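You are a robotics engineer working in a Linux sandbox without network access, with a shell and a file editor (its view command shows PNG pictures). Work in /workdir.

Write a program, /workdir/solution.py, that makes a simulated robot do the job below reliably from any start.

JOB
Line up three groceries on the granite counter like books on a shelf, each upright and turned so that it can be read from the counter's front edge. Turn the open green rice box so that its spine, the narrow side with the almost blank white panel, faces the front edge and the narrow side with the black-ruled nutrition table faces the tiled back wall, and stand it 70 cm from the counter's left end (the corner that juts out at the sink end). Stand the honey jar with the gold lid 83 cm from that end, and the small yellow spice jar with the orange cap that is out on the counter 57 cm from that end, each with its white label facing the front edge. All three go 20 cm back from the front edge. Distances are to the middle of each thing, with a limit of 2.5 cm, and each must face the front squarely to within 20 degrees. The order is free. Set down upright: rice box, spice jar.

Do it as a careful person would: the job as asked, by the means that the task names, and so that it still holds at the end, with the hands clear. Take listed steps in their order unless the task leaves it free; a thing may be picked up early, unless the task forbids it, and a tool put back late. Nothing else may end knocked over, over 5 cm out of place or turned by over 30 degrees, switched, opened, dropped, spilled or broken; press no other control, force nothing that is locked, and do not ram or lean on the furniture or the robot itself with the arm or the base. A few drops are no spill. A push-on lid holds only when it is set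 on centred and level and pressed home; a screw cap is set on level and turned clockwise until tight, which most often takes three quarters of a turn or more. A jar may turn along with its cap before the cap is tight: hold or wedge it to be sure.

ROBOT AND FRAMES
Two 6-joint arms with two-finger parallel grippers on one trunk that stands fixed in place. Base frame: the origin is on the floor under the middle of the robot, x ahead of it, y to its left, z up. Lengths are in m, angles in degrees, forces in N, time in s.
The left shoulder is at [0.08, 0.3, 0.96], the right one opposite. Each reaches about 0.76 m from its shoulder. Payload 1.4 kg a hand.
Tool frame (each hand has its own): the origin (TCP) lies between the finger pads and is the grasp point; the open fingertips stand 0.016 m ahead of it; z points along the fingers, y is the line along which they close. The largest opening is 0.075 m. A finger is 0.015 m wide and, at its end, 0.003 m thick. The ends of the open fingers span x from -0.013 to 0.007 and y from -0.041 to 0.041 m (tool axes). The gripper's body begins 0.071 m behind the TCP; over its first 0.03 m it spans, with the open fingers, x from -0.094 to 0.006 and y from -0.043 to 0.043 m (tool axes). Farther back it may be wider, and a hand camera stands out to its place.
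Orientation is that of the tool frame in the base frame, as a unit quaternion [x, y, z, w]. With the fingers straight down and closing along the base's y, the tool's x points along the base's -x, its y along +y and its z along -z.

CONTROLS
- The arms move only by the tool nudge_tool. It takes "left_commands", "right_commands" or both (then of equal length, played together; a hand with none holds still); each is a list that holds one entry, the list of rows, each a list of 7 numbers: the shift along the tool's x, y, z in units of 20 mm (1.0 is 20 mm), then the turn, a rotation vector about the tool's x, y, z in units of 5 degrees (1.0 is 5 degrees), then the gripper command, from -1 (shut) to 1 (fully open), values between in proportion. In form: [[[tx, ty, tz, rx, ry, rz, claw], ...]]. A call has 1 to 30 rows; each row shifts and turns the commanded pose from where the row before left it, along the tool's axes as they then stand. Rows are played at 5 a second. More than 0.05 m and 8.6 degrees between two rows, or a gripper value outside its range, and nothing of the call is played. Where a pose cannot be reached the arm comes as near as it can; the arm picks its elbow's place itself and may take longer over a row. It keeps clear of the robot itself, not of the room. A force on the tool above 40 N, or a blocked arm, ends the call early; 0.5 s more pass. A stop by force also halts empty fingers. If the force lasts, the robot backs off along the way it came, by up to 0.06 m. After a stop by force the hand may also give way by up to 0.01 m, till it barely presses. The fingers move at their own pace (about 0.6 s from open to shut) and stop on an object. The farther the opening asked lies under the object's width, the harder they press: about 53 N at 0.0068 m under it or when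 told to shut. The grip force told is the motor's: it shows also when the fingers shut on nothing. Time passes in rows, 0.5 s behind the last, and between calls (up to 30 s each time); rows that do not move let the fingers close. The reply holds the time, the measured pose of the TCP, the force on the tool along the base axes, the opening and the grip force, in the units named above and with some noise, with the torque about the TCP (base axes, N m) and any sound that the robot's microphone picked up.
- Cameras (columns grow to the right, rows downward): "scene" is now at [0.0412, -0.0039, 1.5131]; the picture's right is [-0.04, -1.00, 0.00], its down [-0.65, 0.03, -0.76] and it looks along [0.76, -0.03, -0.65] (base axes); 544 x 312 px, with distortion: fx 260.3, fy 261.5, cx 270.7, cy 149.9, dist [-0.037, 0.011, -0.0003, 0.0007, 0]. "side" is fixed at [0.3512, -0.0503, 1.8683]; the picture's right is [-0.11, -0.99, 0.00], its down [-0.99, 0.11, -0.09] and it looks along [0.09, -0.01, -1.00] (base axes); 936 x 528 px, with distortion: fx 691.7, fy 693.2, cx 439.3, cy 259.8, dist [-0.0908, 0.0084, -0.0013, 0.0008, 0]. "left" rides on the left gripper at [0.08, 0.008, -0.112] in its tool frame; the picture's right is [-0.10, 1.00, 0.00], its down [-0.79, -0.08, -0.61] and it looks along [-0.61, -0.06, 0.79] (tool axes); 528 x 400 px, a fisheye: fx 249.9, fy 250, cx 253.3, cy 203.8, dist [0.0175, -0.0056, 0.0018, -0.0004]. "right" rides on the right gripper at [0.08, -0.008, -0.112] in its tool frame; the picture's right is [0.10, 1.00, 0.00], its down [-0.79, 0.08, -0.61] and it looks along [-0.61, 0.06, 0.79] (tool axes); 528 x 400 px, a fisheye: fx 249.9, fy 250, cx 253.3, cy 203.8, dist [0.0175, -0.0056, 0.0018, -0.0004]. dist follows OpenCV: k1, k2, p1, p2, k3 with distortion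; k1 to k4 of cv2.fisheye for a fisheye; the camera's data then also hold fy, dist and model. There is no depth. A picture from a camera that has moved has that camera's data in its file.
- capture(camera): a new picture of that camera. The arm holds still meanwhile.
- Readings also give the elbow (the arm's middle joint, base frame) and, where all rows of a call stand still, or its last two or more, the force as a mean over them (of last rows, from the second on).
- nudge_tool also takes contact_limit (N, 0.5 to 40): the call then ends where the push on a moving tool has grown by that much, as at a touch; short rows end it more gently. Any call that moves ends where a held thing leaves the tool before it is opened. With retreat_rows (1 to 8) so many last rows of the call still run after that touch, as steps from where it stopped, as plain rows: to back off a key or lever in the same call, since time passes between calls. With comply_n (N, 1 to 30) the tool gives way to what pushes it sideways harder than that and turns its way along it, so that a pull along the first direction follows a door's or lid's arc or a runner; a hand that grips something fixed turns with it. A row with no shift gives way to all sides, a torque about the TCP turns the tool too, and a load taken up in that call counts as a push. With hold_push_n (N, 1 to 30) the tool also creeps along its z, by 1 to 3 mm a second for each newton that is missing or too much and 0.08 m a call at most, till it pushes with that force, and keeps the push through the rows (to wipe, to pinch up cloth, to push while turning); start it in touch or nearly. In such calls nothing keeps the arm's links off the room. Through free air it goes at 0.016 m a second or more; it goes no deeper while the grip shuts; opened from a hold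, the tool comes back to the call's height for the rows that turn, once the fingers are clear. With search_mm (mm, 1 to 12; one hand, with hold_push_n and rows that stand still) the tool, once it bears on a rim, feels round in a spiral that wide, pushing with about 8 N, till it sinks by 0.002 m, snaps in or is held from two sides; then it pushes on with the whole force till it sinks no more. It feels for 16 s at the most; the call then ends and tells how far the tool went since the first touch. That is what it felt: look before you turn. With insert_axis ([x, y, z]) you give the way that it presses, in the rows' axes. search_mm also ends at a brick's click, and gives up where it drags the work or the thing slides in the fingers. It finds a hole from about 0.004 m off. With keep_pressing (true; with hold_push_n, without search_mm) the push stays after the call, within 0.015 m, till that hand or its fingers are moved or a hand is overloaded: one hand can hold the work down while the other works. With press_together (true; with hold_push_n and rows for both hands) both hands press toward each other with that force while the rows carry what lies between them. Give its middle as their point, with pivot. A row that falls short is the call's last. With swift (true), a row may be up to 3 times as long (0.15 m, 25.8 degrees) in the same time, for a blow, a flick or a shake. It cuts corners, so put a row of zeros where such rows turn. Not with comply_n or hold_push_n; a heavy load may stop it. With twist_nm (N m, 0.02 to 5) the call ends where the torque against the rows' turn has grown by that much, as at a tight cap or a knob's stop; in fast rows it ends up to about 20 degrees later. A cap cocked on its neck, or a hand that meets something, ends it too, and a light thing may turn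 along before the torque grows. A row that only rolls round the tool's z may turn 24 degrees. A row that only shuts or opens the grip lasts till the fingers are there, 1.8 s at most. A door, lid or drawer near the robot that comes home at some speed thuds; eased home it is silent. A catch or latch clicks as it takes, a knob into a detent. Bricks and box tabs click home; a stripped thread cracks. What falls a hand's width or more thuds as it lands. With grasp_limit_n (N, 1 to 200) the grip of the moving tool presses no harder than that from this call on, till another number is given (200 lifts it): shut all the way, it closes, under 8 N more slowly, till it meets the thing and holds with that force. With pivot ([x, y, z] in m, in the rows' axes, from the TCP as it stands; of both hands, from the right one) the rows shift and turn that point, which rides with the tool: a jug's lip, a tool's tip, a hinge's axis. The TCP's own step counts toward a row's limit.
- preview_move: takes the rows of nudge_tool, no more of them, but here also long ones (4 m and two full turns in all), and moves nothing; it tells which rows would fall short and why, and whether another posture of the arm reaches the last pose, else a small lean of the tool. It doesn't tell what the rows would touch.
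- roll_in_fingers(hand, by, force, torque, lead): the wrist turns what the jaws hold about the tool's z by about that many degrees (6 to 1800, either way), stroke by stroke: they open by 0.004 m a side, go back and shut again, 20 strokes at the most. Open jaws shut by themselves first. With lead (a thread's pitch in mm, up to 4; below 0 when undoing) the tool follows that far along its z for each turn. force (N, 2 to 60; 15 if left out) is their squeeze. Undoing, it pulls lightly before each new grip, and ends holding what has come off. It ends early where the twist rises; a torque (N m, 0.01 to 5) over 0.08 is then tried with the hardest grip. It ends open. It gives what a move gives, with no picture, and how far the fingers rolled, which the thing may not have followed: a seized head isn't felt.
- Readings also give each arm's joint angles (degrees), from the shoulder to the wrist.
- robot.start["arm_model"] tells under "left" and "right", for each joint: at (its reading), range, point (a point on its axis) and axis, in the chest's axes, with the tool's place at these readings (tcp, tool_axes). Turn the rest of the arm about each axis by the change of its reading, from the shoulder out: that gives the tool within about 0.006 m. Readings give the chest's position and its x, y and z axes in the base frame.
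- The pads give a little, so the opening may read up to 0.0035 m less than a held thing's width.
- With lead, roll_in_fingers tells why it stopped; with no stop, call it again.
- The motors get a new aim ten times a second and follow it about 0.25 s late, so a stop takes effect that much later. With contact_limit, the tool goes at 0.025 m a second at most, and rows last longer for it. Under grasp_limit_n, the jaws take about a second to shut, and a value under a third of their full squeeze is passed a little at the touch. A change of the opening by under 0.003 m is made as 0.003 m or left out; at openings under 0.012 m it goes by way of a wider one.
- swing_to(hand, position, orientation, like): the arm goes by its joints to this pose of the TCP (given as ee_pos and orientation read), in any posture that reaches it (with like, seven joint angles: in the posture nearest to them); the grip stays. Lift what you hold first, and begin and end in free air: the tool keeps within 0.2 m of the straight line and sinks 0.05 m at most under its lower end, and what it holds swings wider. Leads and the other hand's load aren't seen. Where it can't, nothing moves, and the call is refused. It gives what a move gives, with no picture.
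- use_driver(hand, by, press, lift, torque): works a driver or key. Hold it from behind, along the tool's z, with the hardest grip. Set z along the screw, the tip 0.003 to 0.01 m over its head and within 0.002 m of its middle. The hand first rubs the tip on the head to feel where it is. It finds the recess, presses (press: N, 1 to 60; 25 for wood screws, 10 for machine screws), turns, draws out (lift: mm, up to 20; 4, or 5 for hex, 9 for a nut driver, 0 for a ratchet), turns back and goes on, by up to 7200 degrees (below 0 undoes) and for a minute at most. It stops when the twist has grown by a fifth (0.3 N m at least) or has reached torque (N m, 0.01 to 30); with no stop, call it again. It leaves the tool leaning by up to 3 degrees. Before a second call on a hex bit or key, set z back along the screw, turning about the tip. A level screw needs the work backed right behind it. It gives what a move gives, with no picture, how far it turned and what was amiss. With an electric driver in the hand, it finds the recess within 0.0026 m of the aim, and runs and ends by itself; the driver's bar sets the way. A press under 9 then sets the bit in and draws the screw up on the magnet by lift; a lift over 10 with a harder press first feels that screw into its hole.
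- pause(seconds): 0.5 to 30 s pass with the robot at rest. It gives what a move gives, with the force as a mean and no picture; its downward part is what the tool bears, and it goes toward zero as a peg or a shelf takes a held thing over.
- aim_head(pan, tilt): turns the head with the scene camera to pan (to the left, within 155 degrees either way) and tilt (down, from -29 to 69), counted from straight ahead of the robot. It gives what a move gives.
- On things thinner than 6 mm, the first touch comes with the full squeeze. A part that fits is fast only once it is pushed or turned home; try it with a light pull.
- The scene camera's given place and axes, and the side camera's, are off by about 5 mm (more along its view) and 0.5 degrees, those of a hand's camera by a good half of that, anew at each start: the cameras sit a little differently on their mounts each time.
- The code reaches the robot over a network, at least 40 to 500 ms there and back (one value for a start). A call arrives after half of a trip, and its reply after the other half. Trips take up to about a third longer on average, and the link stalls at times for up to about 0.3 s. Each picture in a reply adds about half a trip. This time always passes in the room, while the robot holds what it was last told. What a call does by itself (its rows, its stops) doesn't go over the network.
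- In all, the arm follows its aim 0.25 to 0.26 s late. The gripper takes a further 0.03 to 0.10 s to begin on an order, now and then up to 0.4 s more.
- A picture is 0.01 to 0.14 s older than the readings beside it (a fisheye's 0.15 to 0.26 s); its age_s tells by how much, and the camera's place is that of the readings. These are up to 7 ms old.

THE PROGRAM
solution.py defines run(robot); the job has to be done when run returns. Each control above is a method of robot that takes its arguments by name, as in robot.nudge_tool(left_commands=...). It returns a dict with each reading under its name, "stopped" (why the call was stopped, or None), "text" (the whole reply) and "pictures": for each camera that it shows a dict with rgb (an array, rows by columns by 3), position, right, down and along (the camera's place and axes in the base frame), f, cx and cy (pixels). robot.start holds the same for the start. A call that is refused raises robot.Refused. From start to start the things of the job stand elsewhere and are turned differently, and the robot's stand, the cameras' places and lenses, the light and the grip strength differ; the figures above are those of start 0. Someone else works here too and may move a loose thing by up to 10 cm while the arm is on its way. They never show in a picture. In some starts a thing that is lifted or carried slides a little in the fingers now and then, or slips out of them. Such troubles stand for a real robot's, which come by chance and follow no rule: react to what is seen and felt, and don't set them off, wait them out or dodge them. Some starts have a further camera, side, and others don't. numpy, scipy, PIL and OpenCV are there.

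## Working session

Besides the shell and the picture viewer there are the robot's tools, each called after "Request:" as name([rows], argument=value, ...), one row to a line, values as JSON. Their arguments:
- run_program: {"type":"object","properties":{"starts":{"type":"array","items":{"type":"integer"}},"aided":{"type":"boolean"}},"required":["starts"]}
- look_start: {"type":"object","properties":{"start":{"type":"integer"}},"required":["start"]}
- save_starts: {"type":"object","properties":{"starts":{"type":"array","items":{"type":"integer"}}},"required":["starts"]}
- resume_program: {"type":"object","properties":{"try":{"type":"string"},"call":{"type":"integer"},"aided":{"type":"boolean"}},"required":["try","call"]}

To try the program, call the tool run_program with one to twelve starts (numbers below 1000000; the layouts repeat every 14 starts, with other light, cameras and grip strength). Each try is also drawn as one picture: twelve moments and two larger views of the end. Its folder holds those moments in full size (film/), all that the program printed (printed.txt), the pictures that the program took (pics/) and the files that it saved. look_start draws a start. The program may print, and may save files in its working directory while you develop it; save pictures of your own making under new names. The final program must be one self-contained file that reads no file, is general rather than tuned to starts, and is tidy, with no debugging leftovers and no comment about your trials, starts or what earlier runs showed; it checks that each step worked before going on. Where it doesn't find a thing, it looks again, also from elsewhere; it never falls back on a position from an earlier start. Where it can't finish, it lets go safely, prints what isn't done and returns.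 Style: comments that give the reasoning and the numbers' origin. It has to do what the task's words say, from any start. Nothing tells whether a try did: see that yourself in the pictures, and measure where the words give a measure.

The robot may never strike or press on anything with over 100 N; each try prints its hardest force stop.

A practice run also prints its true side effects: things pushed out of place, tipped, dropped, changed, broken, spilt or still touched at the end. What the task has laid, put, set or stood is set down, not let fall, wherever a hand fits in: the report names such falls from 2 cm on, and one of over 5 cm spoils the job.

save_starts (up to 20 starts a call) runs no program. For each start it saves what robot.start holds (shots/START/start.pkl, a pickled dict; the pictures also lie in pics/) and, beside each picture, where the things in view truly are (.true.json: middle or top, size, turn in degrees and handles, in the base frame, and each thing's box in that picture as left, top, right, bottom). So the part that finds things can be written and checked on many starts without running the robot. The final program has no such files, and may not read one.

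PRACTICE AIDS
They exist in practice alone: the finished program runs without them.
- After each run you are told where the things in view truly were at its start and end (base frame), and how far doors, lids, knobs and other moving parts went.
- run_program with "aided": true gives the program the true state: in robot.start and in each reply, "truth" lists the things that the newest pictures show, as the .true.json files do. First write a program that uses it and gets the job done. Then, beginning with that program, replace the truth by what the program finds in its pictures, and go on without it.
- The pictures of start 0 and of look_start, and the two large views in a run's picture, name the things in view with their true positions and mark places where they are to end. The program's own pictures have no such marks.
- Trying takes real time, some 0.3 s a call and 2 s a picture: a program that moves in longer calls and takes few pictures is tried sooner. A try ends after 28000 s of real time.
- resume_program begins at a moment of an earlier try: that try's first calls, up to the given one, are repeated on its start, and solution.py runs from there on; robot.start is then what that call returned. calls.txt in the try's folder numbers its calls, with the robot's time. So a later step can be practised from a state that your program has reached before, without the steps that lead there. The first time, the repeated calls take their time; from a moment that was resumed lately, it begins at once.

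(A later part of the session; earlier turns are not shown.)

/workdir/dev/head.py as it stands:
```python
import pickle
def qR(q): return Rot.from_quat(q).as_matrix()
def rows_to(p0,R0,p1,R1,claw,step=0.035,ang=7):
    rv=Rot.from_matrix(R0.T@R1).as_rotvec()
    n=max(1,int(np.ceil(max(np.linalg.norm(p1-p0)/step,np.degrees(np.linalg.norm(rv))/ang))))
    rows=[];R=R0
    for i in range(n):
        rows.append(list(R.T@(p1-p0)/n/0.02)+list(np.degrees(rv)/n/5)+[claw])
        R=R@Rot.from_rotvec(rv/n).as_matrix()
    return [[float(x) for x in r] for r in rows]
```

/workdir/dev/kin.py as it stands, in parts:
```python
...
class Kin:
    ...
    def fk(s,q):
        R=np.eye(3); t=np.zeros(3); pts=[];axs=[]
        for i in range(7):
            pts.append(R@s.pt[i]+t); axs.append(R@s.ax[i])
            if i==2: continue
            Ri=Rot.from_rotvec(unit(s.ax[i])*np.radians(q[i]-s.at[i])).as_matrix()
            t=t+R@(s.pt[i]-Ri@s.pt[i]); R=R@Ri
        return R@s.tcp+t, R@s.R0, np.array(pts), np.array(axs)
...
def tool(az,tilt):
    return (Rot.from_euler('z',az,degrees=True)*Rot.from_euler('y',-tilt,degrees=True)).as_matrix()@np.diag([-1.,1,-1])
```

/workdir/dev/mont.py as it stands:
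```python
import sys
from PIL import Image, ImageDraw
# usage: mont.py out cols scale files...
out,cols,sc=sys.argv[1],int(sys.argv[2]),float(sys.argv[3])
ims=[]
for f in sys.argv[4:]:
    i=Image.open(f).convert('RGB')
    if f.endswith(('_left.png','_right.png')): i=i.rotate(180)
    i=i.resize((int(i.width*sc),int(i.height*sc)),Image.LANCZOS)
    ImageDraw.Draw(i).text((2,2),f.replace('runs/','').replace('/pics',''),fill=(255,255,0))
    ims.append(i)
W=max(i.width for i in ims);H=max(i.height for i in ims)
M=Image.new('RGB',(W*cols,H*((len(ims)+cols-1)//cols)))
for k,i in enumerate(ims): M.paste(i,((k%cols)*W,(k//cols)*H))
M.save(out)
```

View /workdir/pics/a.png

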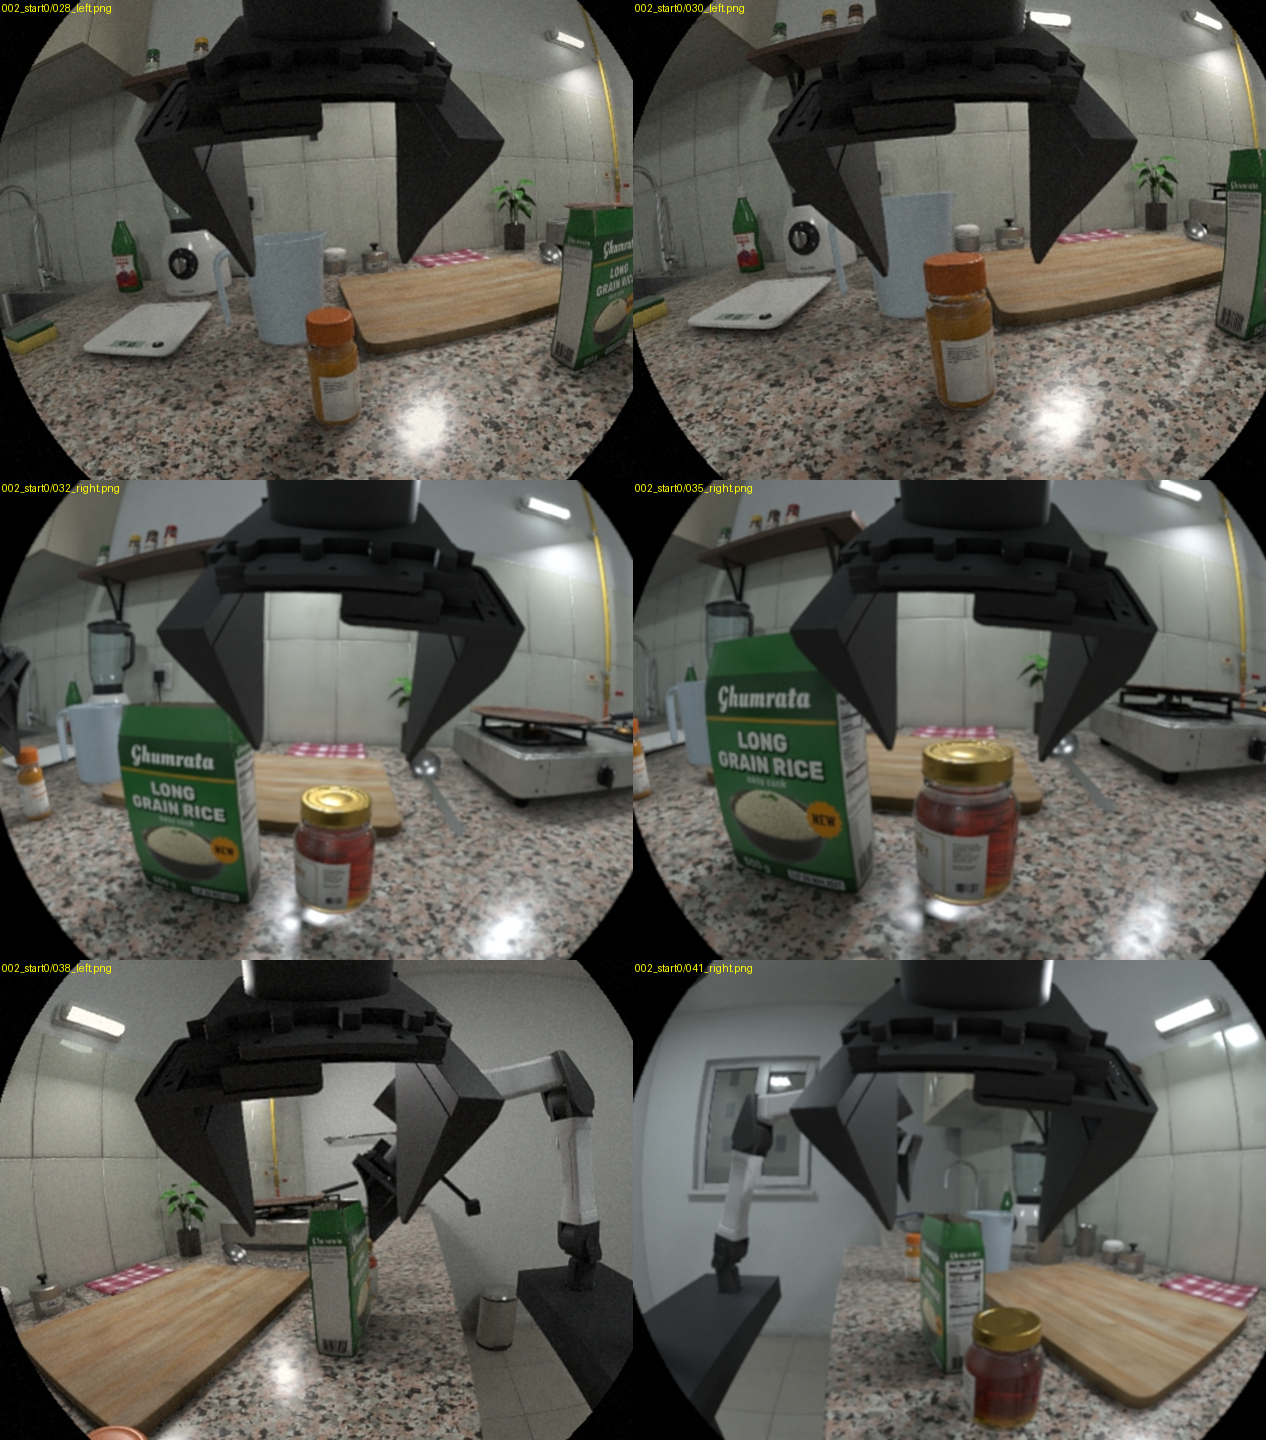

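View /workdir/pics/b.png

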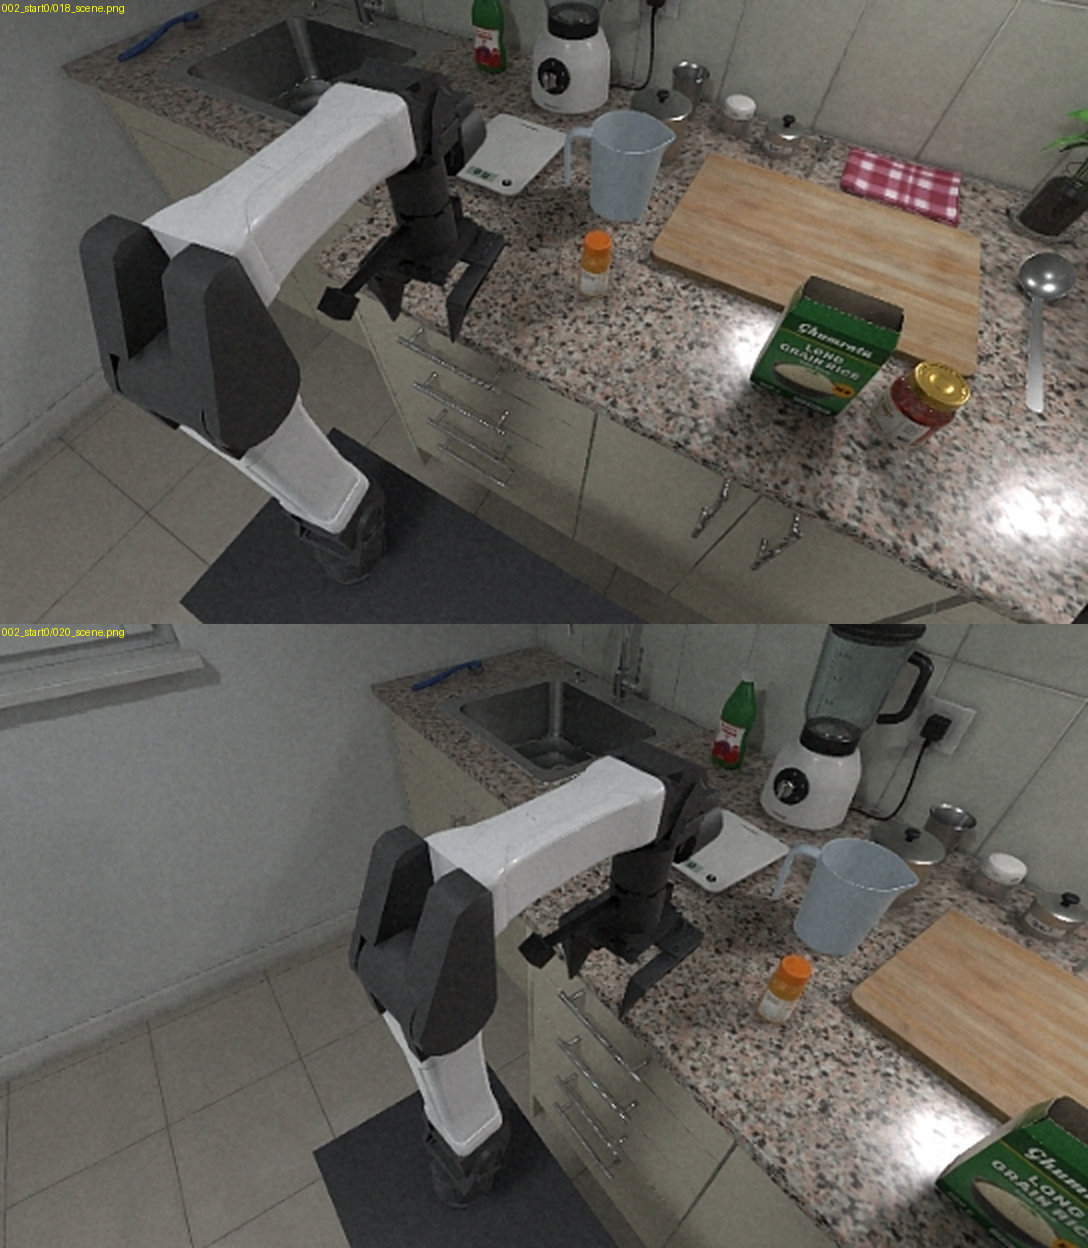

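```bash
cd /workdir; cat > dev/k2.py <<'EOF'
import numpy as np
from scipy.spatial.transform import Rotation

def wrap(angle):
    return (angle + 180.0) % 360.0 - 180.0

def tool_axes(azimuth, tilt):
    a, t = np.broadcast_arrays(np.radians(azimuth), np.radians(tilt))
    x = np.stack([-np.cos(a) * np.cos(t), -np.sin(a) * np.cos(t), -np.sin(t)], -1)
    y = np.stack([-np.sin(a), np.cos(a), 0 * a], -1)
    return np.stack([x, y, np.cross(x, y)], -1)

class Kinematics:
    def __init__(self, start, side):
        model = start["arm_model"][side]
        chest = np.array(start["chest axes"], float).T
        point = np.array(model["point"]) @ chest.T + start["chest position"]
        axis = np.array(model["axis"]) @ chest.T
        tcp = chest @ model["tcp"] + start["chest position"]
        axes = chest @ np.array(model["tool_axes"]).T
        wrist = point[6] + axis[6] * ((point[5] - point[6]) @ axis[6])
        upper, fore = point[3] - point[1], point[4] - point[3]
        self.base = np.array([*point[0][:2], point[1][2]])
        self.offset = np.linalg.norm(point[1] - self.base)
        self.upper, self.fore = np.linalg.norm(upper), np.linalg.norm(fore)
        self.link = np.linalg.norm(wrist - point[4])
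        self.bend = np.degrees(np.arccos(upper @ fore / self.upper / self.fore)) - model["at"][3]
        self.wrist = axes.T @ (wrist - tcp)
        self.mirror = np.sign(axis[0][2])
        self.limits = np.array(model["range"], float)[[0, 1, 3, 4, 5, 6]]

    def solve(self, tcp, axes):
        wrist = tcp + axes @ self.wrist
        out = wrist - self.base
        heading = np.arctan2(out[..., 1], out[..., 0])
        radial = np.stack([np.cos(heading), np.sin(heading), 0 * heading], -1)
        across = np.cross([0, 0, 1.0], radial)
        z = axes[..., 2]
        pitch = np.arctan2((z * radial).sum(-1), z[..., 2])
        r = np.hypot(out[..., 0], out[..., 1]) - self.offset - self.link * np.sin(pitch)
        h = out[..., 2] - self.link * np.cos(pitch)
        cosine = (r * r + h * h - self.upper ** 2 - self.fore ** 2) / (2 * self.upper * self.fore)
        elbow = np.arccos(np.clip(cosine, -1, 1))
        shoulder = np.arctan2(r, h) - np.arctan2(self.fore * np.sin(elbow), self.upper + self.fore * np.cos(elbow))
        roll = np.arctan2((across * axes[..., 0]).sum(-1), (across * axes[..., 1]).sum(-1))
        q = np.degrees(np.stack([self.mirror * heading, shoulder, elbow, pitch - shoulder - elbow,
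                                 np.arccos(np.clip(self.mirror*(z * across).sum(-1), -1, 1)), self.mirror*roll], -1))
        q[..., 2] -= self.bend
        q[..., 3] = wrap(q[..., 3])
        slack = np.minimum(q - self.limits[:, 0], self.limits[:, 1] - q).min(-1)
        return q, slack
EOF
cat > dev/t.py <<'EOF'
import pickle,sys
sys.path.insert(0,'dev')
from kin import *
from k2 import *
np.set_printoptions(precision=2,suppress=True,linewidth=200)
d=pickle.load(open('shots/3/start.pkl','rb'))
rng=np.random.default_rng(0)
for s in ('left','right'):
    K=Kin(d,s); K2=Kinematics(d,s); print(vars(K2))
    for i in range(3):
        q=np.array([0,20,0,90,30,90,0.])+rng.uniform(-40,40,7); q[2]=0
        p,R,_,_=K.fk(q); print(q[[0,1,3,4,5,6]],K2.solve(p,R))
print(tool(30,40)-tool_axes(30,40))
EOF
python3 dev/t.py
```

```text
{'base': array([0.06, 0.3 , 0.96]), 'offset': np.float64(0.020000000000000004), 'upper': np.float64(0.2639663993768905), 'fore': np.float64(0.2522960364333931), 'link': np.float64(0.0740122470348101), 'bend': np.float64(-13.762620276611088), 'wrist': array([-0.04,  0.  , -0.17]), 'mirror': np.float64(-1.0), 'limits': array([[-148.,  173.],
       [ -88.,  118.],
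       [   2.,  175.],
       [ -88.,   88.],
       [   2.,  178.],
       [-118.,  118.]])}
[ 10.96   1.58  51.32  55.06 123.02   8.53] (array([ 10.96,   1.55,  51.39,  68.8 , 123.02,   8.53]), np.float64(19.203874592809882))
[ 18.36  23.49 115.27  -9.78 118.59 -37.31] (array([ 18.36,  23.48, 115.29,   3.96, 118.59, -37.32]), np.float64(59.40588033921043))
[ 18.37  -5.95  93.32  13.98  83.81 -37.73] (array([ 18.37,  -5.96,  93.34,  27.72,  83.81, -37.74]), np.float64(60.279626931342676))
{'base': array([ 0.06, -0.3 ,  0.96]), 'offset': np.float64(0.020000249998437525), 'upper': np.float64(0.2640212491448369), 'fore': np.float64(0.2522714609304826), 'link': np.float64(0.0740028287715553), 'bend': np.float64(-13.745186457344488), 'wrist': array([-0.04, -0.  , -0.17]), 'mirror': np.float64(1.0), 'limits': array([[-148.,  173.],
       [ -88.,  118.],
       [   2.,  175.],
       [ -88.,   88.],
       [   2.,  178.],
       [-118.,  118.]])}
[-30.06  33.65  99.23  20.69 129.78  38.47] (array([-30.06,  33.64,  99.23,  34.45, 129.77,  38.47]), np.float64(48.22675204719201))
[ 14.84  32.04  81.11   0.81 107.72   2.03] (array([ 14.84,  32.03,  81.11,  14.56, 107.71,   2.03]), np.float64(70.28677357291646))
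[-15.18  18.87 124.72  18.62  95.72 -14.25] (array([-15.18,  18.86, 124.72,  32.38,  95.72, -14.25]), np.float64(50.280662181852236))
[[-0. -0.  0.]
 [-0.  0.  0.]
 [-0. -0. -0.]]
```

```bash
cd /workdir; sed -i 's/q\[..., 3\] = wrap(q\[..., 3\])/q[..., 3] = wrap(q[..., 3] + self.bend)/' dev/k2.py
cat dev/kin.py dev/head.py > solution.py; cat >> solution.py <<'EOF'
def run(robot):
    np.set_printoptions(precision=4,suppress=True,linewidth=200)
    st={'r':robot.start}
    def pose(s): return np.array(st['r'][s+'_ee_pos']),qR(st['r'][s+'_orientation'])
    cmd={s:pose(s) for s in('left','right')}
    def go(s,p,R,claw=1,**kw):
        p=np.array(p,float)
        p0,R0=cmd[s]
        r=robot.nudge_tool(**{s+'_commands':[rows_to(p0,R0,p,R,claw)]},**kw)
        st['r']=r; cmd[s]=(p,R)
        p1,R1=pose(s)
        print('GO',s,p,'err',(p1-p)*1000,np.degrees(Rot.from_matrix(R1@R.T).as_rotvec()).round(1),r['stopped'],r['time_s'],r[s+'_ft_force'],r[s+'_grip_width'],r[s+'_grasp_force'],[k for k in r if 'reach' in k])
        return r
    s='left'
    go(s,[0.3,0.3,1.02],tool(0,0))
    go(s,[0.4,0.25,1.06],tool(0,45))
    for i in range(6): go(s,[0.4,0.25+0.002*(i+1),1.06],tool(0,45))
    for i in range(6): go(s,[0.4,0.262,1.06+0.002*(i+1)],tool(0,45))
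    for i in range(6): go(s,[0.4,0.262,1.072-0.002*(i+1)],tool(0,45))
    for i in range(3):
        go(s,[0.4,0.35,1.06],tool(30,45))
        go(s,[0.4,0.25,1.1],tool(-30,45))
    go(s,[0.4,0.25,1.06],tool(0,45))
    robot.capture(camera='left')
    go(s,[0.4,0.25,1.06],tool(0,45))
    go(s,[0.4,0.35,0.95],tool(0,20))
    for z in np.arange(0.93,0.88,-0.005):
        go(s,[0.4,0.35,z],tool(0,20))
    go(s,[0.4,0.35,0.95],tool(0,20))
    r=go(s,[0.4,0.35,0.89],tool(0,20),contact_limit=5); print(r['text'])
    go(s,[0.4,0.35,0.89],tool(0,20))
    go(s,[0.4,0.35,0.99],tool(0,20))
EOF
```

```text
(no output)
```

Request:
run_program(starts=[0])

```text
start 0: the program ran to its end; ended at 55 s after 45 calls; force stops 0; side effects: none; picture: runs/003_start0/film.png
truly, at the start (base frame, m): long grain rice box middle [0.502, -0.081, 0.985], turned -90.0 degrees; counter front strip top [0.48, -0.35, 0.9], turned -90.0 degrees; honey jar middle [0.513, -0.208, 0.948], turned -163.0 degrees; spice jar middle [0.521, 0.228, 0.95], turned 4.0 degrees; lid middle [0.513, -0.208, 0.992], turned -163.0 degrees; lid middle [0.521, 0.228, 0.994], turned 4.0 degrees; top left drawer unit drawer middle [0.593, 0.39, 0.78], slid to 0.0 (shut 0.0, open 0.475); kitchen scale tare button middle [0.654, 0.465, 0.919], slid to -0.0 (shut 0.0, open 0.002); second left drawer unit drawer middle [0.593, 0.39, 0.636], slid to 0.0 (shut 0.0, open 0.475); right pan cupboard door middle [0.394, -0.221, 0.511], turned to 0.0 degrees (shut 0.0, open 108.0); water jug middle [0.72, 0.29, 0.972], turned 110.0 degrees; top right drawer unit drawer middle [0.593, -0.6, 0.78], slid to 0.0 (shut 0.0, open 0.475)
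truly, at the end (base frame, m): long grain rice box middle [0.502, -0.081, 0.985], turned -90.0 degrees; counter front strip top [0.48, -0.35, 0.9], turned -90.0 degrees; honey jar middle [0.513, -0.208, 0.948], turned -163.0 degrees; spice jar middle [0.521, 0.228, 0.95], turned 4.0 degrees; lid middle [0.521, 0.228, 0.994], turned 4.0 degrees; lid middle [0.513, -0.208, 0.992], turned -163.0 degrees; kitchen scale tare button middle [0.654, 0.465, 0.919], slid to -0.0 (shut 0.0, open 0.002); top left drawer unit drawer middle [0.593, 0.39, 0.78], slid to 0.0 (shut 0.0, open 0.475); water jug middle [0.72, 0.29, 0.972], turned 110.0 degrees; right pan cupboard door middle [0.394, -0.221, 0.511], turned to 0.0 degrees (shut 0.0, open 108.0); kitchen scale middle [0.74, 0.52, 0.909], turned -90.0 degrees; second left drawer unit drawer middle [0.593, 0.39, 0.636], slid to 0.0 (shut 0.0, open 0.475); top right drawer unit drawer middle [0.593, -0.6, 0.78], slid to 0.0 (shut 0.0, open 0.475)
truly, parts that move: top left drawer unit drawer slides from 0 (shut) to 475 (open) mm: 0 at the start, 0 to 0 on the way, 0 at the end; kitchen scale tare button slides from 0 (shut) to 2 (open) mm: -0 at the start, -0 to -0 on the way, -0 at the end; second left drawer unit drawer slides from 0 (shut) to 475 (open) mm: 0 at the start, 0 to 0 on the way, 0 at the end; right pan cupboard door turns from 0 (shut) to 108 (open) degrees: 0 at the start, 0 to 0 on the way, 0 at the end; top right drawer unit drawer slides from 0 (shut) to 475 (open) mm: 0 at the start, 0 to 0 on the way, 0 at the end
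1.0, -0.8, 2.4] 0.075 0.0 []
GO left [0.4  0.35 0.92] err [1.6 0.5 5.4] [ 0.2 -0.3  0. ] None 41.9 [0.1, -0.6, 2.1] 0.075 0.2 []
GO left [0.4   0.35  0.915] err [0.8 0.5 5.1] [ 0.2 -0.3  0. ] None 42.8 [0.0, -1.0, 0.8] 0.075 0.1 []
GO left [0.4  0.35 0.91] err [1.  0.1 7.8] [ 0.2 -0.4  0. ] None 43.7 [2.0, 0.9, 7.5] 0.075 0.1 []
GO left [0.4   0.35  0.905] err [ 1.   0.6 12.6] [ 0.2 -0.5 -0.1] None 44.6 [2.9, 0.5, 9.6] 0.075 0.1 []
GO left [0.4  0.35 0.9 ] err [ 1.   0.6 17.3] [ 0.2 -0.8  0. ] None 45.5 [2.3, 0.1, 12.6] 0.075 0.1 []
GO left [0.4   0.35  0.895] err [ 0.7  0.5 22.1] [ 0.2 -1.2  0. ] None 46.5 [0.5, 0.8, 13.0] 0.075 0.0 []
GO left [0.4  0.35 0.89] err [ 0.7  0.5 26.8] [ 0.2 -1.6  0. ] None 47.4 [-1.9, -0.7, 17.4] 0.075 0.1 []
GO left [0.4   0.35  0.885] err [ 0.8  0.1 31.3] [ 0.2 -1.9 -0.1] None 48.3 [-3.4, 0.2, 19.2] 0.075 0.2 []
GO left [0.4  0.35 0.88] err [ 0.9  0.2 36. ] [ 0.2 -2.  -0.1] None 49.2 [-4.6, 0.2, 21.9] 0.075 0.1 []
GO left [0.4  0.35 0.95] err [-2.7 -0.6 -3. ] [-0.2  0.7 -0. ] None 50.3 [-1.0, -1.1, -2.9] 0.075 0.1 []
GO left [0.4  0.35 0.89] err [-0.6 -0.8 28.3] [ 0.  -0.3 -0.2] stopped in row 2 (left hand): the force on the tool changed by as much as was asked; the commanded pose now lies on the row's line, as far along as the tool got 52.9 [-3.0, 0.3, -1.2] 0.075 0.0 []
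time_s: 52.9
left_ee_pos: [0.3994, 0.3492, 0.9183]
left_orientation: [0.002, 0.984, 0.0, 0.176]
left_ft_force: [-3.0, 0.3, -1.2]
left_ft_torque: [-0.01, 0.02, -0.05]
left_grip_width: 0.075
left_grasp_force: 0.0
left_joint angles: [-8.6, 8.1, 0.0, 110.0, 41.9, 86.9, -8.3]
left_elbow: [0.1162, 0.3091, 1.221]
right_ee_pos: [0.3062, -0.3011, 0.8846]
right_orientation: [-0.001, 1.0, 0.0, 0.002]
right_ft_force: [0.4, -0.2, 0.4]
right_ft_torque: [-0.01, 0.01, 0.03]
right_grip_width: 0.075
right_grasp_force: 0.0
right_joint angles: [-0.2, 7.9, 0.0, 118.4, 53.5, 90.0, -0.3]
right_elbow: [0.1161, -0.3001, 1.222]
left joints allow a turn about the tool's z of: [110.0, -130.0]
chest position: [-0.0002, 0.0, 0.96]
chest axes: [[1.0, 0.0, 0.0], [0.0, 1.0, 0.0], [0.0, 0.0, 1.0]]
head pan, tilt: [-2.6, 40.6]
stopped in row 2 (left hand): the force on the tool changed by as much as was asked; the commanded pose now lies on the row's line, as far along as the tool got
GO left [0.4  0.35 0.89] err [-0.6 -0.6 28.4] [ 0.  -0.3 -0.1] None 53.9 [-0.6, 0.0, -0.9] 0.075 0.1 []
GO left [0.4  0.35 0.99] err [ 0.5 -0.2 22.1] [-0.1  0.4 -0. ] None 55.2 [-4.6, -1.6, -3.1] 0.075 0.1 []
```

```bash
cd /workdir; cat $(ls -d runs/* | tail -1)/printed.txt | cut -c1-170 | head -48
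```

```text
GO left [0.3  0.3  1.02] err [ 0.1 -0.2 -1.6] [-0.2  0.5 -0.3] None 1.4 [-3.7, -0.1, -2.0] 0.075 0.0 []
GO left [0.4  0.25 1.06] err [-1.1  2.4  0.5] [-0.1  0.8 -0.1] None 3.6 [3.0, 0.4, 2.9] 0.075 0.0 []
GO left [0.4   0.252 1.06 ] err [-0.7  1.6  0. ] [-0.1  0.8 -0. ] None 4.5 [-1.0, -0.4, -1.1] 0.075 0.0 []
GO left [0.4   0.254 1.06 ] err [-0.7 -0.2  0. ] [-0.1  0.7 -0. ] None 5.3 [2.0, -1.5, 1.7] 0.075 0.0 []
GO left [0.4   0.256 1.06 ] err [-0.6 -1.   0. ] [-0.1  0.8 -0. ] None 6.3 [1.9, -1.8, 1.5] 0.075 0.1 []
GO left [0.4   0.258 1.06 ] err [-0.3 -0.6 -0.1] [-0.1  0.8  0.1] None 7.2 [2.7, -2.2, 2.4] 0.075 0.1 []
GO left [0.4  0.26 1.06] err [ 0.2 -0.5 -0.2] [-0.1  0.8  0.1] None 8.1 [2.1, -2.1, 1.9] 0.075 0.0 []
GO left [0.4   0.262 1.06 ] err [ 0.2 -0.3 -0.3] [-0.2  0.8  0.2] None 9.0 [2.9, -0.8, 1.1] 0.075 0.0 []
GO left [0.4   0.262 1.062] err [ 0.1 -0.2 -1.4] [-0.2  0.7  0.2] None 9.9 [1.8, 0.1, 0.0] 0.075 0.0 []
GO left [0.4   0.262 1.064] err [ 0.2 -0.2 -3.4] [-0.2  0.7  0.2] None 10.8 [-2.3, -1.3, -4.1] 0.075 0.0 []
GO left [0.4   0.262 1.066] err [ 0.2 -0.2 -4.5] [-0.2  0.7  0.2] None 11.8 [-2.0, -0.9, -4.8] 0.075 0.1 []
GO left [0.4   0.262 1.068] err [ 0.2 -0.4 -3.7] [-0.2  0.5  0.2] None 12.7 [-0.9, -0.4, -3.8] 0.075 0.0 []
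GO left [0.4   0.262 1.07 ] err [-0.1 -0.6 -3.1] [-0.3  0.4  0. ] None 13.6 [-1.5, -0.4, -3.1] 0.075 0.0 []
GO left [0.4   0.262 1.072] err [-0.1  0.  -2.2] [-0.1  0.3  0.1] None 14.5 [-1.6, -0.4, -4.1] 0.075 0.1 []
GO left [0.4   0.262 1.07 ] err [-0.1  0.1 -0.3] [-0.1  0.3  0.1] None 15.4 [0.3, -1.5, -0.4] 0.075 0.1 []
GO left [0.4   0.262 1.068] err [0.2 0.1 1.4] [-0.1  0.3  0.1] None 16.3 [1.3, -1.2, 2.8] 0.075 0.0 []
GO left [0.4   0.262 1.066] err [-0.1  0.1  1.6] [-0.3  0.3  0. ] None 17.2 [0.3, -1.3, 2.9] 0.075 0.2 []
GO left [0.4   0.262 1.064] err [-0.1  0.1  0.1] [-0.2  0.6  0.2] None 18.2 [1.2, -2.7, 1.7] 0.075 0.2 []
GO left [0.4   0.262 1.062] err [ 0.5 -0.1  1. ] [-0.1  0.5  0.1] None 19.1 [3.5, -2.8, 4.6] 0.075 0.1 []
GO left [0.4   0.262 1.06 ] err [ 0.4  0.  -0.4] [-0.1  0.7  0.1] None 20.0 [2.9, -0.9, 2.5] 0.075 0.1 []
GO left [0.4  0.35 1.06] err [-0.6 -1.9 -0.4] [ 0.3  0.  -0.8] None 21.7 [-3.3, -0.9, -4.1] 0.075 0.0 []
GO left [0.4  0.25 1.1 ] err [-0.5  2.5 -1.2] [ 0.2 -0.1  0.8] None 24.2 [-4.7, -0.1, -4.4] 0.075 0.0 []
GO left [0.4  0.35 1.06] err [ 1.1 -0.5  3.8] [ 0.2 -0.7 -0.8] None 26.8 [1.2, 1.4, 2.8] 0.075 0.0 []
GO left [0.4  0.25 1.1 ] err [-1.   1.5 -2.2] [-0.  -0.1  0.6] None 29.3 [-3.0, 1.0, -3.5] 0.075 0.1 []
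GO left [0.4  0.35 1.06] err [ 0.2 -0.6  3. ] [ 0.3 -0.4 -0.7] None 31.9 [0.6, -0.6, 2.5] 0.075 0.1 []
GO left [0.4  0.25 1.1 ] err [ 0.   2.5 -0.2] [-0.  -0.1  0.6] None 34.4 [-3.8, -0.5, -4.6] 0.075 0.1 []
GO left [0.4  0.25 1.06] err [ 0.6  1.5 -0.3] [ 0.3  0.4 -0.1] None 36.1 [2.9, 1.6, 2.5] 0.075 0.0 []
GO left [0.4  0.25 1.06] err [ 0.6  1.5 -0.4] [ 0.3  0.4 -0.2] None 37.3 [2.8, 0.1, 1.6] 0.075 0.1 []
GO left [0.4  0.35 0.95] err [-0.5 -1.7  0.4] [ 0.2 -0.   0. ] None 39.1 [-5.6, -1.3, -2.5] 0.075 0.1 []
GO left [0.4  0.35 0.93] err [ 1.8 -1.   5.7] [ 0.2 -0.4  0. ] None 40.0 [0.5, -0.6, 2.4] 0.075 0.1 []
GO left [0.4   0.35  0.925] err [1.1 0.4 4.5] [ 0.2 -0.4  0. ] None 41.0 [1.0, -0.8, 2.4] 0.075 0.0 []
GO left [0.4  0.35 0.92] err [1.6 0.5 5.4] [ 0.2 -0.3  0. ] None 41.9 [0.1, -0.6, 2.1] 0.075 0.2 []
GO left [0.4   0.35  0.915] err [0.8 0.5 5.1] [ 0.2 -0.3  0. ] None 42.8 [0.0, -1.0, 0.8] 0.075 0.1 []
GO left [0.4  0.35 0.91] err [1.  0.1 7.8] [ 0.2 -0.4  0. ] None 43.7 [2.0, 0.9, 7.5] 0.075 0.1 []
GO left [0.4   0.35  0.905] err [ 1.   0.6 12.6] [ 0.2 -0.5 -0.1] None 44.6 [2.9, 0.5, 9.6] 0.075 0.1 []
GO left [0.4  0.35 0.9 ] err [ 1.   0.6 17.3] [ 0.2 -0.8  0. ] None 45.5 [2.3, 0.1, 12.6] 0.075 0.1 []
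GO left [0.4   0.35  0.895] err [ 0.7  0.5 22.1] [ 0.2 -1.2  0. ] None 46.5 [0.5, 0.8, 13.0] 0.075 0.0 []
GO left [0.4  0.35 0.89] err [ 0.7  0.5 26.8] [ 0.2 -1.6  0. ] None 47.4 [-1.9, -0.7, 17.4] 0.075 0.1 []
GO left [0.4   0.35  0.885] err [ 0.8  0.1 31.3] [ 0.2 -1.9 -0.1] None 48.3 [-3.4, 0.2, 19.2] 0.075 0.2 []
GO left [0.4  0.35 0.88] err [ 0.9  0.2 36. ] [ 0.2 -2.  -0.1] None 49.2 [-4.6, 0.2, 21.9] 0.075 0.1 []
GO left [0.4  0.35 0.95] err [-2.7 -0.6 -3. ] [-0.2  0.7 -0. ] None 50.3 [-1.0, -1.1, -2.9] 0.075 0.1 []
GO left [0.4  0.35 0.89] err [-0.6 -0.8 28.3] [ 0.  -0.3 -0.2] stopped in row 2 (left hand): the force on the tool changed by as much as was asked; the commanded pose now
time_s: 52.9
left_ee_pos: [0.3994, 0.3492, 0.9183]
left_orientation: [0.002, 0.984, 0.0, 0.176]
left_ft_force: [-3.0, 0.3, -1.2]
left_ft_torque: [-0.01, 0.02, -0.05]
left_grip_width: 0.075
```

```bash
cd /workdir; cat >> dev/k2.py <<'EOF'

    def forward(self, q):
        q = np.radians(q)
        heading = self.mirror * q[..., 0]
        radial = np.stack([np.cos(heading), np.sin(heading), 0 * heading], -1)
        across = np.cross([0, 0, 1.0], radial)
        def lean(angle):
            return np.sin(angle)[..., None] * radial + np.cos(angle)[..., None] * [0, 0, 1.0]
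        pitch = q[..., 1] + q[..., 2] + q[..., 3]
        elbow = self.base + self.offset * radial + self.upper * lean(q[..., 1])
        knuckle = elbow + self.fore * lean(q[..., 1] + q[..., 2] + np.radians(self.bend))
        wrist = knuckle + self.link * lean(pitch)
        z = np.sin(q[..., 4, None]) * lean(pitch) + self.mirror * np.cos(q[..., 4, None]) * across
        x0 = lean(pitch + np.pi / 2)
        y0 = np.cross(z, x0)
        roll = self.mirror * q[..., 5, None]
        x = np.cos(roll) * x0 + np.sin(roll) * y0
        axes = np.stack([x, np.cross(z, x), z], -1)
        return wrist - axes @ self.wrist, axes, elbow, knuckle
EOF
cat >> dev/t.py <<'EOF'
for s in ('left','right'):
    K=Kin(d,s); K2=Kinematics(d,s)
    for i in range(3):
        q=np.array([0,20,0,90,30,90,0.])+rng.uniform(-40,40,7); q[2]=0
        p,R,pts,_=K.fk(q); p2,R2,e,k=K2.forward(q[[0,1,3,4,5,6]]); print((p2-p)*1000,np.abs(R2-R).max(),(k-pts[4])*1000)
EOF
python3 dev/t.py | tail -6
cat > dev/collect_main.py <<'EOF'
import pickle
HAND=np.array([[-.003,y,.006,.011] for y in(-.04,.04)]+[[-.005,y,-.015,.014] for y in(-.044,.044)]+[[-.012,y,-.045,.02] for y in(-.045,.045)]+[[x,y,-.088,.022] for x in(-.01,-.044,-.078) for y in(-.035,0,.035)]+[[-.044,0,z,.04] for z in(-.125,-.165)]+[[.08,0,-.112,.022],[.05,0,-.125,.012],[.02,0,-.135,.015]])
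def clearance(K,q,things,front):
    p,R,e,k=K.forward(q)
    P=p[:,None]+np.einsum('nij,mj->nmi',R,HAND[:,:3]); r=HAND[:,3]
    P=np.concatenate([P,k[:,None],(k+e)[:,None]/2],1); r=np.r_[r,.045,.045]
    def blk(a,b): return np.hypot(np.maximum(a,0),np.maximum(b,0))+np.minimum(np.maximum(a,b),0)
    d=blk(front-P[...,0],P[...,2]-.9)
    d=np.minimum(d,blk(front+.3-P[...,0],P[...,2]-1.06))
    for t in things:
        c=np.array(t['centre']); o=P[...,:2]-c[:2]
        if 'box' in t['name']:
            a=np.radians(t['yaw']); u=o@[np.cos(a),np.sin(a)]; v=o@[-np.sin(a),np.cos(a)]
            h=blk(abs(u)-.0575,abs(v)-.024); top=1.1
        else: h=np.linalg.norm(o,axis=-1)-t['size'][0]/2; top=1.003
        d=np.minimum(d,blk(h,P[...,2]-top))
    return (d-r).min(1)
def run(robot):
    np.set_printoptions(precision=4,suppress=True,linewidth=200)
    st={'r':robot.start}; T={}; data=[]
    def note(r):
        st['r']=r
        for t in r.get('truth',[]):
            if t['name'] in T and 'centre' in t and t['name']!='lid' and np.abs(np.array(t['centre'])-T[t['name']]['centre']).max()>.004: print('MOVED',r['time_s'],T[t['name']],t)
            T[t['name']]=t
    note(robot.start)
    front=T['counter front strip']['top'][0]-.13
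    K={s:Kinematics(robot.start,s) for s in('left','right')}
    def pose(s): return np.array(st['r'][s+'_ee_pos']),Rotation.from_quat(st['r'][s+'_orientation']).as_matrix()
    cmd={s:pose(s) for s in K}
    def things(): return [T[n] for n in('long grain rice box','honey jar','spice jar')]
    def leg(a,b): return np.linspace(a,b,int(np.abs(a-b).max()/2)+2)
    rng=np.random.default_rng(0)
    def play(s,Q):
        P,Rs,_,_=K[s].forward(Q); rows=[]; p0,R0=cmd[s]
        for i in range(len(Q)):
            if i<len(Q)-1 and np.linalg.norm(P[i+1]-p0)<.04 and np.degrees(Rotation.from_matrix(R0.T@Rs[i+1]).magnitude())<8: continue
            rows.append([float(x) for x in np.r_[R0.T@(P[i]-p0)/.02,np.degrees(Rotation.from_matrix(R0.T@Rs[i]).as_rotvec())/5,1]]); p0,R0=P[i],Rs[i]
        cmd[s]=(p0,R0)
        for i in range(0,len(rows),30):
            r=robot.nudge_tool(**{s+'_commands':[rows[i:i+30]]}); note(r)
            if r['stopped'] or any('reach' in k for k in r): print('!!',r['stopped'],[r[k] for k in r if 'reach' in k])
    def go(s,p,az,tilt):
        q1,sl=K[s].solve(np.array(p,float),tool_axes(az,tilt))
        if sl<3 or clearance(K[s],q1[None],things(),front)[0]<.012: print('skip',s,p,az,tilt,sl); return False
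        q0,_=K[s].solve(*cmd[s]); need=min(.012,clearance(K[s],q0[None],things(),front)[0]-.002)
        sg=1 if s=='left' else -1
        vp=np.c_[rng.uniform(.25,.5,300),sg*rng.uniform(.05,.45,300),rng.uniform(1.02,1.25,300)]
        V,sl=K[s].solve(vp,tool_axes(rng.uniform(-60,60,300),rng.uniform(20,70,300))); V=V[sl>5]
        V=np.r_[[(q0+q1)/2],V[np.argsort(np.abs(V-q0).max(1)+np.abs(V-q1).max(1))]]
        for v in V:
            Q=np.r_[leg(q0,v),leg(v,q1)]
            c=clearance(K[s],Q,things(),front)
            if c.min()>=need: play(s,Q); return True
        print('nopath',s,p,az,tilt); return False
    def snap(cam,tag):
        if cam!='scene': note(robot.pause(seconds=.5))
        r=robot.capture(camera=cam); note(r)
        data.append(dict(tag=tag,cam=cam,pic=r['pictures'][cam],read={k:v for k,v in r.items() if k not in('pictures','truth','text')},truth=dict(T)))
    def park(s):
        sg=1 if s=='left' else -1
        go(s,[.10,sg*.6,1.08],sg*80,35)
    for s in K:
        p,R=cmd[s]; q,_=K[s].solve(np.linspace(p,[p[0]-.01,p[1],1.02],10),np.array([R]*10)); play(s,q); park(s)
    for pan,tilt in((0,50),(30,48),(60,45),(-35,50),(15,62),(15,35)):
        robot.aim_head(pan=pan,tilt=tilt); snap('scene',f'map{pan}_{tilt}')
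    robot.aim_head(pan=0,tilt=50)
    for s,n in(('left','spice jar'),('right','honey jar')):
        for az,tilt,back in((-55,50,.1),(0,50,.12),(0,40,.07),(55,45,.08)):
            R=tool_axes(az,tilt); c=np.array(T[n]['centre']); c[2]=.985
            if go(s,c-back*R[:,2],az,tilt): snap(s,n)
        if s=='left':
            c=np.array(T['long grain rice box']['centre'])
            for az,tilt,back in((-50,55,.16),(-90,65,.12)):
                R=tool_axes(az,tilt); c[2]=1.03
                if go(s,c-back*R[:,2],az,tilt): snap(s,'long grain rice box')
        else:
            c=np.array(T['long grain rice box']['centre']); c[2]=1.05
            if go(s,c-.16*tool_axes(60,55)[:,2],60,55): snap(s,'long grain rice box')
        park(s)
    snap('scene','end')
    pickle.dump(dict(start={k:v for k,v in robot.start.items() if k!='pictures'},data=data),open('data.pkl','wb'))
EOF
cat dev/k2.py dev/collect_main.py > solution.py
```

```text
[ 0.07 -0.    0.04] 8.173295615754306e-05 [ 0.    0.   -0.01]
[ 0.07 -0.03  0.03] 9.536099946699794e-05 [ 0.    0.01 -0.01]
[0.03 0.03 0.07] 5.347900861374377e-05 [ 0.    0.02 -0.01]
[ 0.03  0.01 -0.02] 7.604470914951422e-05 [ 0.05 -0.06 -0.02]
[-0.02  0.02 -0.02] 1.8224516403764213e-05 [ 0.   -0.06 -0.03]
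[-0.02 -0.   -0.03] 2.1084448179026216e-05 [ 0.04 -0.06 -0.03]
```

Request:
run_program(starts=[1,2,3], aided=true)

```text
start 1: the program ran to its end; ended at 69 s after 47 calls; force stops 0; side effects: none; picture: runs/004_start1/film.png
truly, at the start (base frame, m): long grain rice box middle [0.468, -0.036, 0.985], turned -90.0 degrees; counter front strip top [0.48, -0.35, 0.9], turned -90.0 degrees; honey jar middle [0.55, -0.409, 0.948], turned 146.0 degrees; spice jar middle [0.529, 0.211, 0.95], turned 8.0 degrees; lid middle [0.529, 0.211, 0.994], turned 8.0 degrees; lid middle [0.55, -0.409, 0.992], turned 146.0 degrees; top left drawer unit drawer middle [0.593, 0.39, 0.78], slid to 0.0 (shut 0.0, open 0.475); kitchen scale tare button middle [0.654, 0.465, 0.919], slid to -0.0 (shut 0.0, open 0.002); second left drawer unit drawer middle [0.593, 0.39, 0.636], slid to 0.0 (shut 0.0, open 0.475); right pan cupboard door middle [0.394, -0.221, 0.511], turned to 0.0 degrees (shut 0.0, open 108.0); water jug middle [0.72, 0.29, 0.972], turned 110.0 degrees; top right drawer unit drawer middle [0.593, -0.6, 0.78], slid to 0.0 (shut 0.0, open 0.475)
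truly, at the end (base frame, m): long grain rice box middle [0.468, -0.036, 0.985], turned -90.0 degrees; counter front strip top [0.48, -0.35, 0.9], turned -90.0 degrees; honey jar middle [0.55, -0.409, 0.948], turned 146.0 degrees; spice jar middle [0.529, 0.211, 0.95], turned 8.0 degrees
truly, parts that move: top left drawer unit drawer slides from 0 (shut) to 475 (open) mm: 0 at the start, 0 to 0 on the way, 0 at the end; kitchen scale tare button slides from 0 (shut) to 2 (open) mm: -0 at the start, -0 to -0 on the way, -0 at the end; second left drawer unit drawer slides from 0 (shut) to 475 (open) mm: 0 at the start, 0 to 0 on the way, 0 at the end; right pan cupboard door turns from 0 (shut) to 108 (open) degrees: 0 at the start, 0 to 0 on the way, 0 at the end; top right drawer unit drawer slides from 0 (shut) to 475 (open) mm: 0 at the start, 0 to 0 on the way, 0 at the end; left stove knob turns from 0 (shut) to 165 (open) degrees: 0 at the start, 0 to 0 on the way, 0 at the end
skip left [0.4966 0.1647 1.0416] 55 45 -8.766786936163555
skip right [ 0.5176 -0.4553  1.0416] 55 45 -17.01601162142731

start 2: the program ran to its end; ended at 94 s after 53 calls; force stops 0; side effects: none; picture: runs/004_start2/film.png
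truly, at the start (base frame, m): long grain rice box middle [0.458, -0.09, 0.985], turned -90.0 degrees; counter front strip top [0.43, -0.3, 0.9], turned -90.0 degrees; honey jar middle [0.494, -0.344, 0.948], turned -86.0 degrees; spice jar middle [0.473, 0.281, 0.95], turned -58.0 degrees; lid middle [0.473, 0.281, 0.994], turned -58.0 degrees; lid middle [0.494, -0.344, 0.992], turned -86.0 degrees; top left drawer unit drawer middle [0.543, 0.44, 0.78], slid to 0.0 (shut 0.0, open 0.475); water jug middle [0.67, 0.34, 0.972], turned 110.0 degrees; kitchen scale tare button middle [0.604, 0.515, 0.919], slid to -0.0 (shut 0.0, open 0.002); left stove knob middle [0.604, -0.61, 0.958], turned to 0.0 degrees (shut 0.0, open 165.0); top right drawer unit drawer middle [0.543, -0.55, 0.78], slid to 0.0 (shut 0.0, open 0.475)
truly, at the end (base frame, m): long grain rice box middle [0.458, -0.09, 0.985], turned -90.0 degrees; counter front strip top [0.43, -0.3, 0.9], turned -90.0 degrees; honey jar middle [0.494, -0.344, 0.948], turned -86.0 degrees; spice jar middle [0.473, 0.281, 0.95], turned -58.0 degrees
truly, parts that move: top left drawer unit drawer slides from 0 (shut) to 475 (open) mm: 0 at the start, 0 to 0 on the way, 0 at the end; kitchen scale tare button slides from 0 (shut) to 2 (open) mm: -0 at the start, -0 to -0 on the way, -0 at the end; left stove knob turns from 0 (shut) to 165 (open) degrees: 0 at the start, 0 to 0 on the way, 0 at the end; top right drawer unit drawer slides from 0 (shut) to 475 (open) mm: 0 at the start, 0 to 0 on the way, 0 at the end; second left drawer unit drawer slides from 0 (shut) to 475 (open) mm: 0 at the start, 0 to 0 on the way, 0 at the end

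start 3: the program ran to its end; ended at 80 s after 53 calls; force stops 0; side effects: none; picture: runs/004_start3/film.png
truly, at the start (base frame, m): long grain rice box middle [0.477, 0.003, 0.985], turned -90.0 degrees; counter front strip top [0.48, -0.25, 0.9], turned -90.0 degrees; honey jar middle [0.511, -0.299, 0.948], turned 56.0 degrees; spice jar middle [0.521, 0.31, 0.95], turned -35.0 degrees; lid middle [0.511, -0.299, 0.992], turned 56.0 degrees; lid middle [0.521, 0.31, 0.994], turned -35.0 degrees; top left drawer unit drawer middle [0.593, 0.49, 0.78], slid to 0.0 (shut 0.0, open 0.475); top right drawer unit drawer middle [0.593, -0.5, 0.78], slid to 0.0 (shut 0.0, open 0.475); right pan cupboard door middle [0.394, -0.121, 0.511], turned to 0.0 degrees (shut 0.0, open 108.0); left pan cupboard door middle [0.394, 0.121, 0.511], turned to 0.0 degrees (shut 0.0, open 108.0); second left drawer unit drawer middle [0.593, 0.49, 0.636], slid to 0.0 (shut 0.0, open 0.475); second right drawer unit drawer middle [0.593, -0.5, 0.636], slid to 0.0 (shut 0.0, open 0.475); water jug middle [0.72, 0.39, 0.972], turned 110.0 degrees; kitchen scale tare button middle [0.654, 0.565, 0.919], slid to -0.0 (shut 0.0, open 0.002); left stove knob middle [0.654, -0.56, 0.958], turned to 0.0 degrees (shut 0.0, open 165.0)
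truly, at the end (base frame, m): long grain rice box middle [0.477, 0.003, 0.985], turned -90.0 degrees; counter front strip top [0.48, -0.25, 0.9], turned -90.0 degrees; honey jar middle [0.511, -0.299, 0.948], turned 56.0 degrees; spice jar middle [0.521, 0.31, 0.95], turned -35.0 degrees
truly, parts that move: top left drawer unit drawer slides from 0 (shut) to 475 (open) mm: 0 at the start, 0 to 0 on the way, 0 at the end; top right drawer unit drawer slides from 0 (shut) to 475 (open) mm: 0 at the start, 0 to 0 on the way, 0 at the end; right pan cupboard door turns from 0 (shut) to 108 (open) degrees: 0 at the start, 0 to 0 on the way, 0 at the end; left pan cupboard door turns from 0 (shut) to 108 (open) degrees: 0 at the start, 0 to 0 on the way, 0 at the end; second left drawer unit drawer slides from 0 (shut) to 475 (open) mm: 0 at the start, 0 to 0 on the way, 0 at the end; second right drawer unit drawer slides from 0 (shut) to 475 (open) mm: 0 at the start, 0 to 0 on the way, 0 at the end; kitchen scale tare button slides from 0 (shut) to 2 (open) mm: -0 at the start, -0 to -0 on the way, -0 at the end; left stove knob turns from 0 (shut) to 165 (open) degrees: 0 at the start, 0 to 0 on the way, 0 at the end
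```

```bash
cd /workdir; ls runs/004_start2 runs/004_start2/pics | grep -v json | tr '\n' ' '; P=runs/004_start2/pics; python3 dev/mont.py pics/a.png 3 0.9 $(ls $P/*_left.png | tail -n +2) $(ls $P/*_right.png | tail -n +2);  python3 dev/mont.py pics/b.png 2 1.2 $(ls $P/*_scene.png | tail -n +2 | head -4)
```

```text
runs/004_start2: calls.txt data.pkl film film.png pics printed.txt solution.py  runs/004_start2/pics: 000_left.png 000_right.png 000_scene.png 000_side.png 007_scene.png 009_scene.png 011_scene.png 013_scene.png 015_scene.png 017_scene.png 022_left.png 026_left.png 029_left.png 033_left.png 037_left.png 041_left.png 047_right.png 050_right.png 054_right.png 058_right.png 062_right.png 065_scene.png 
```

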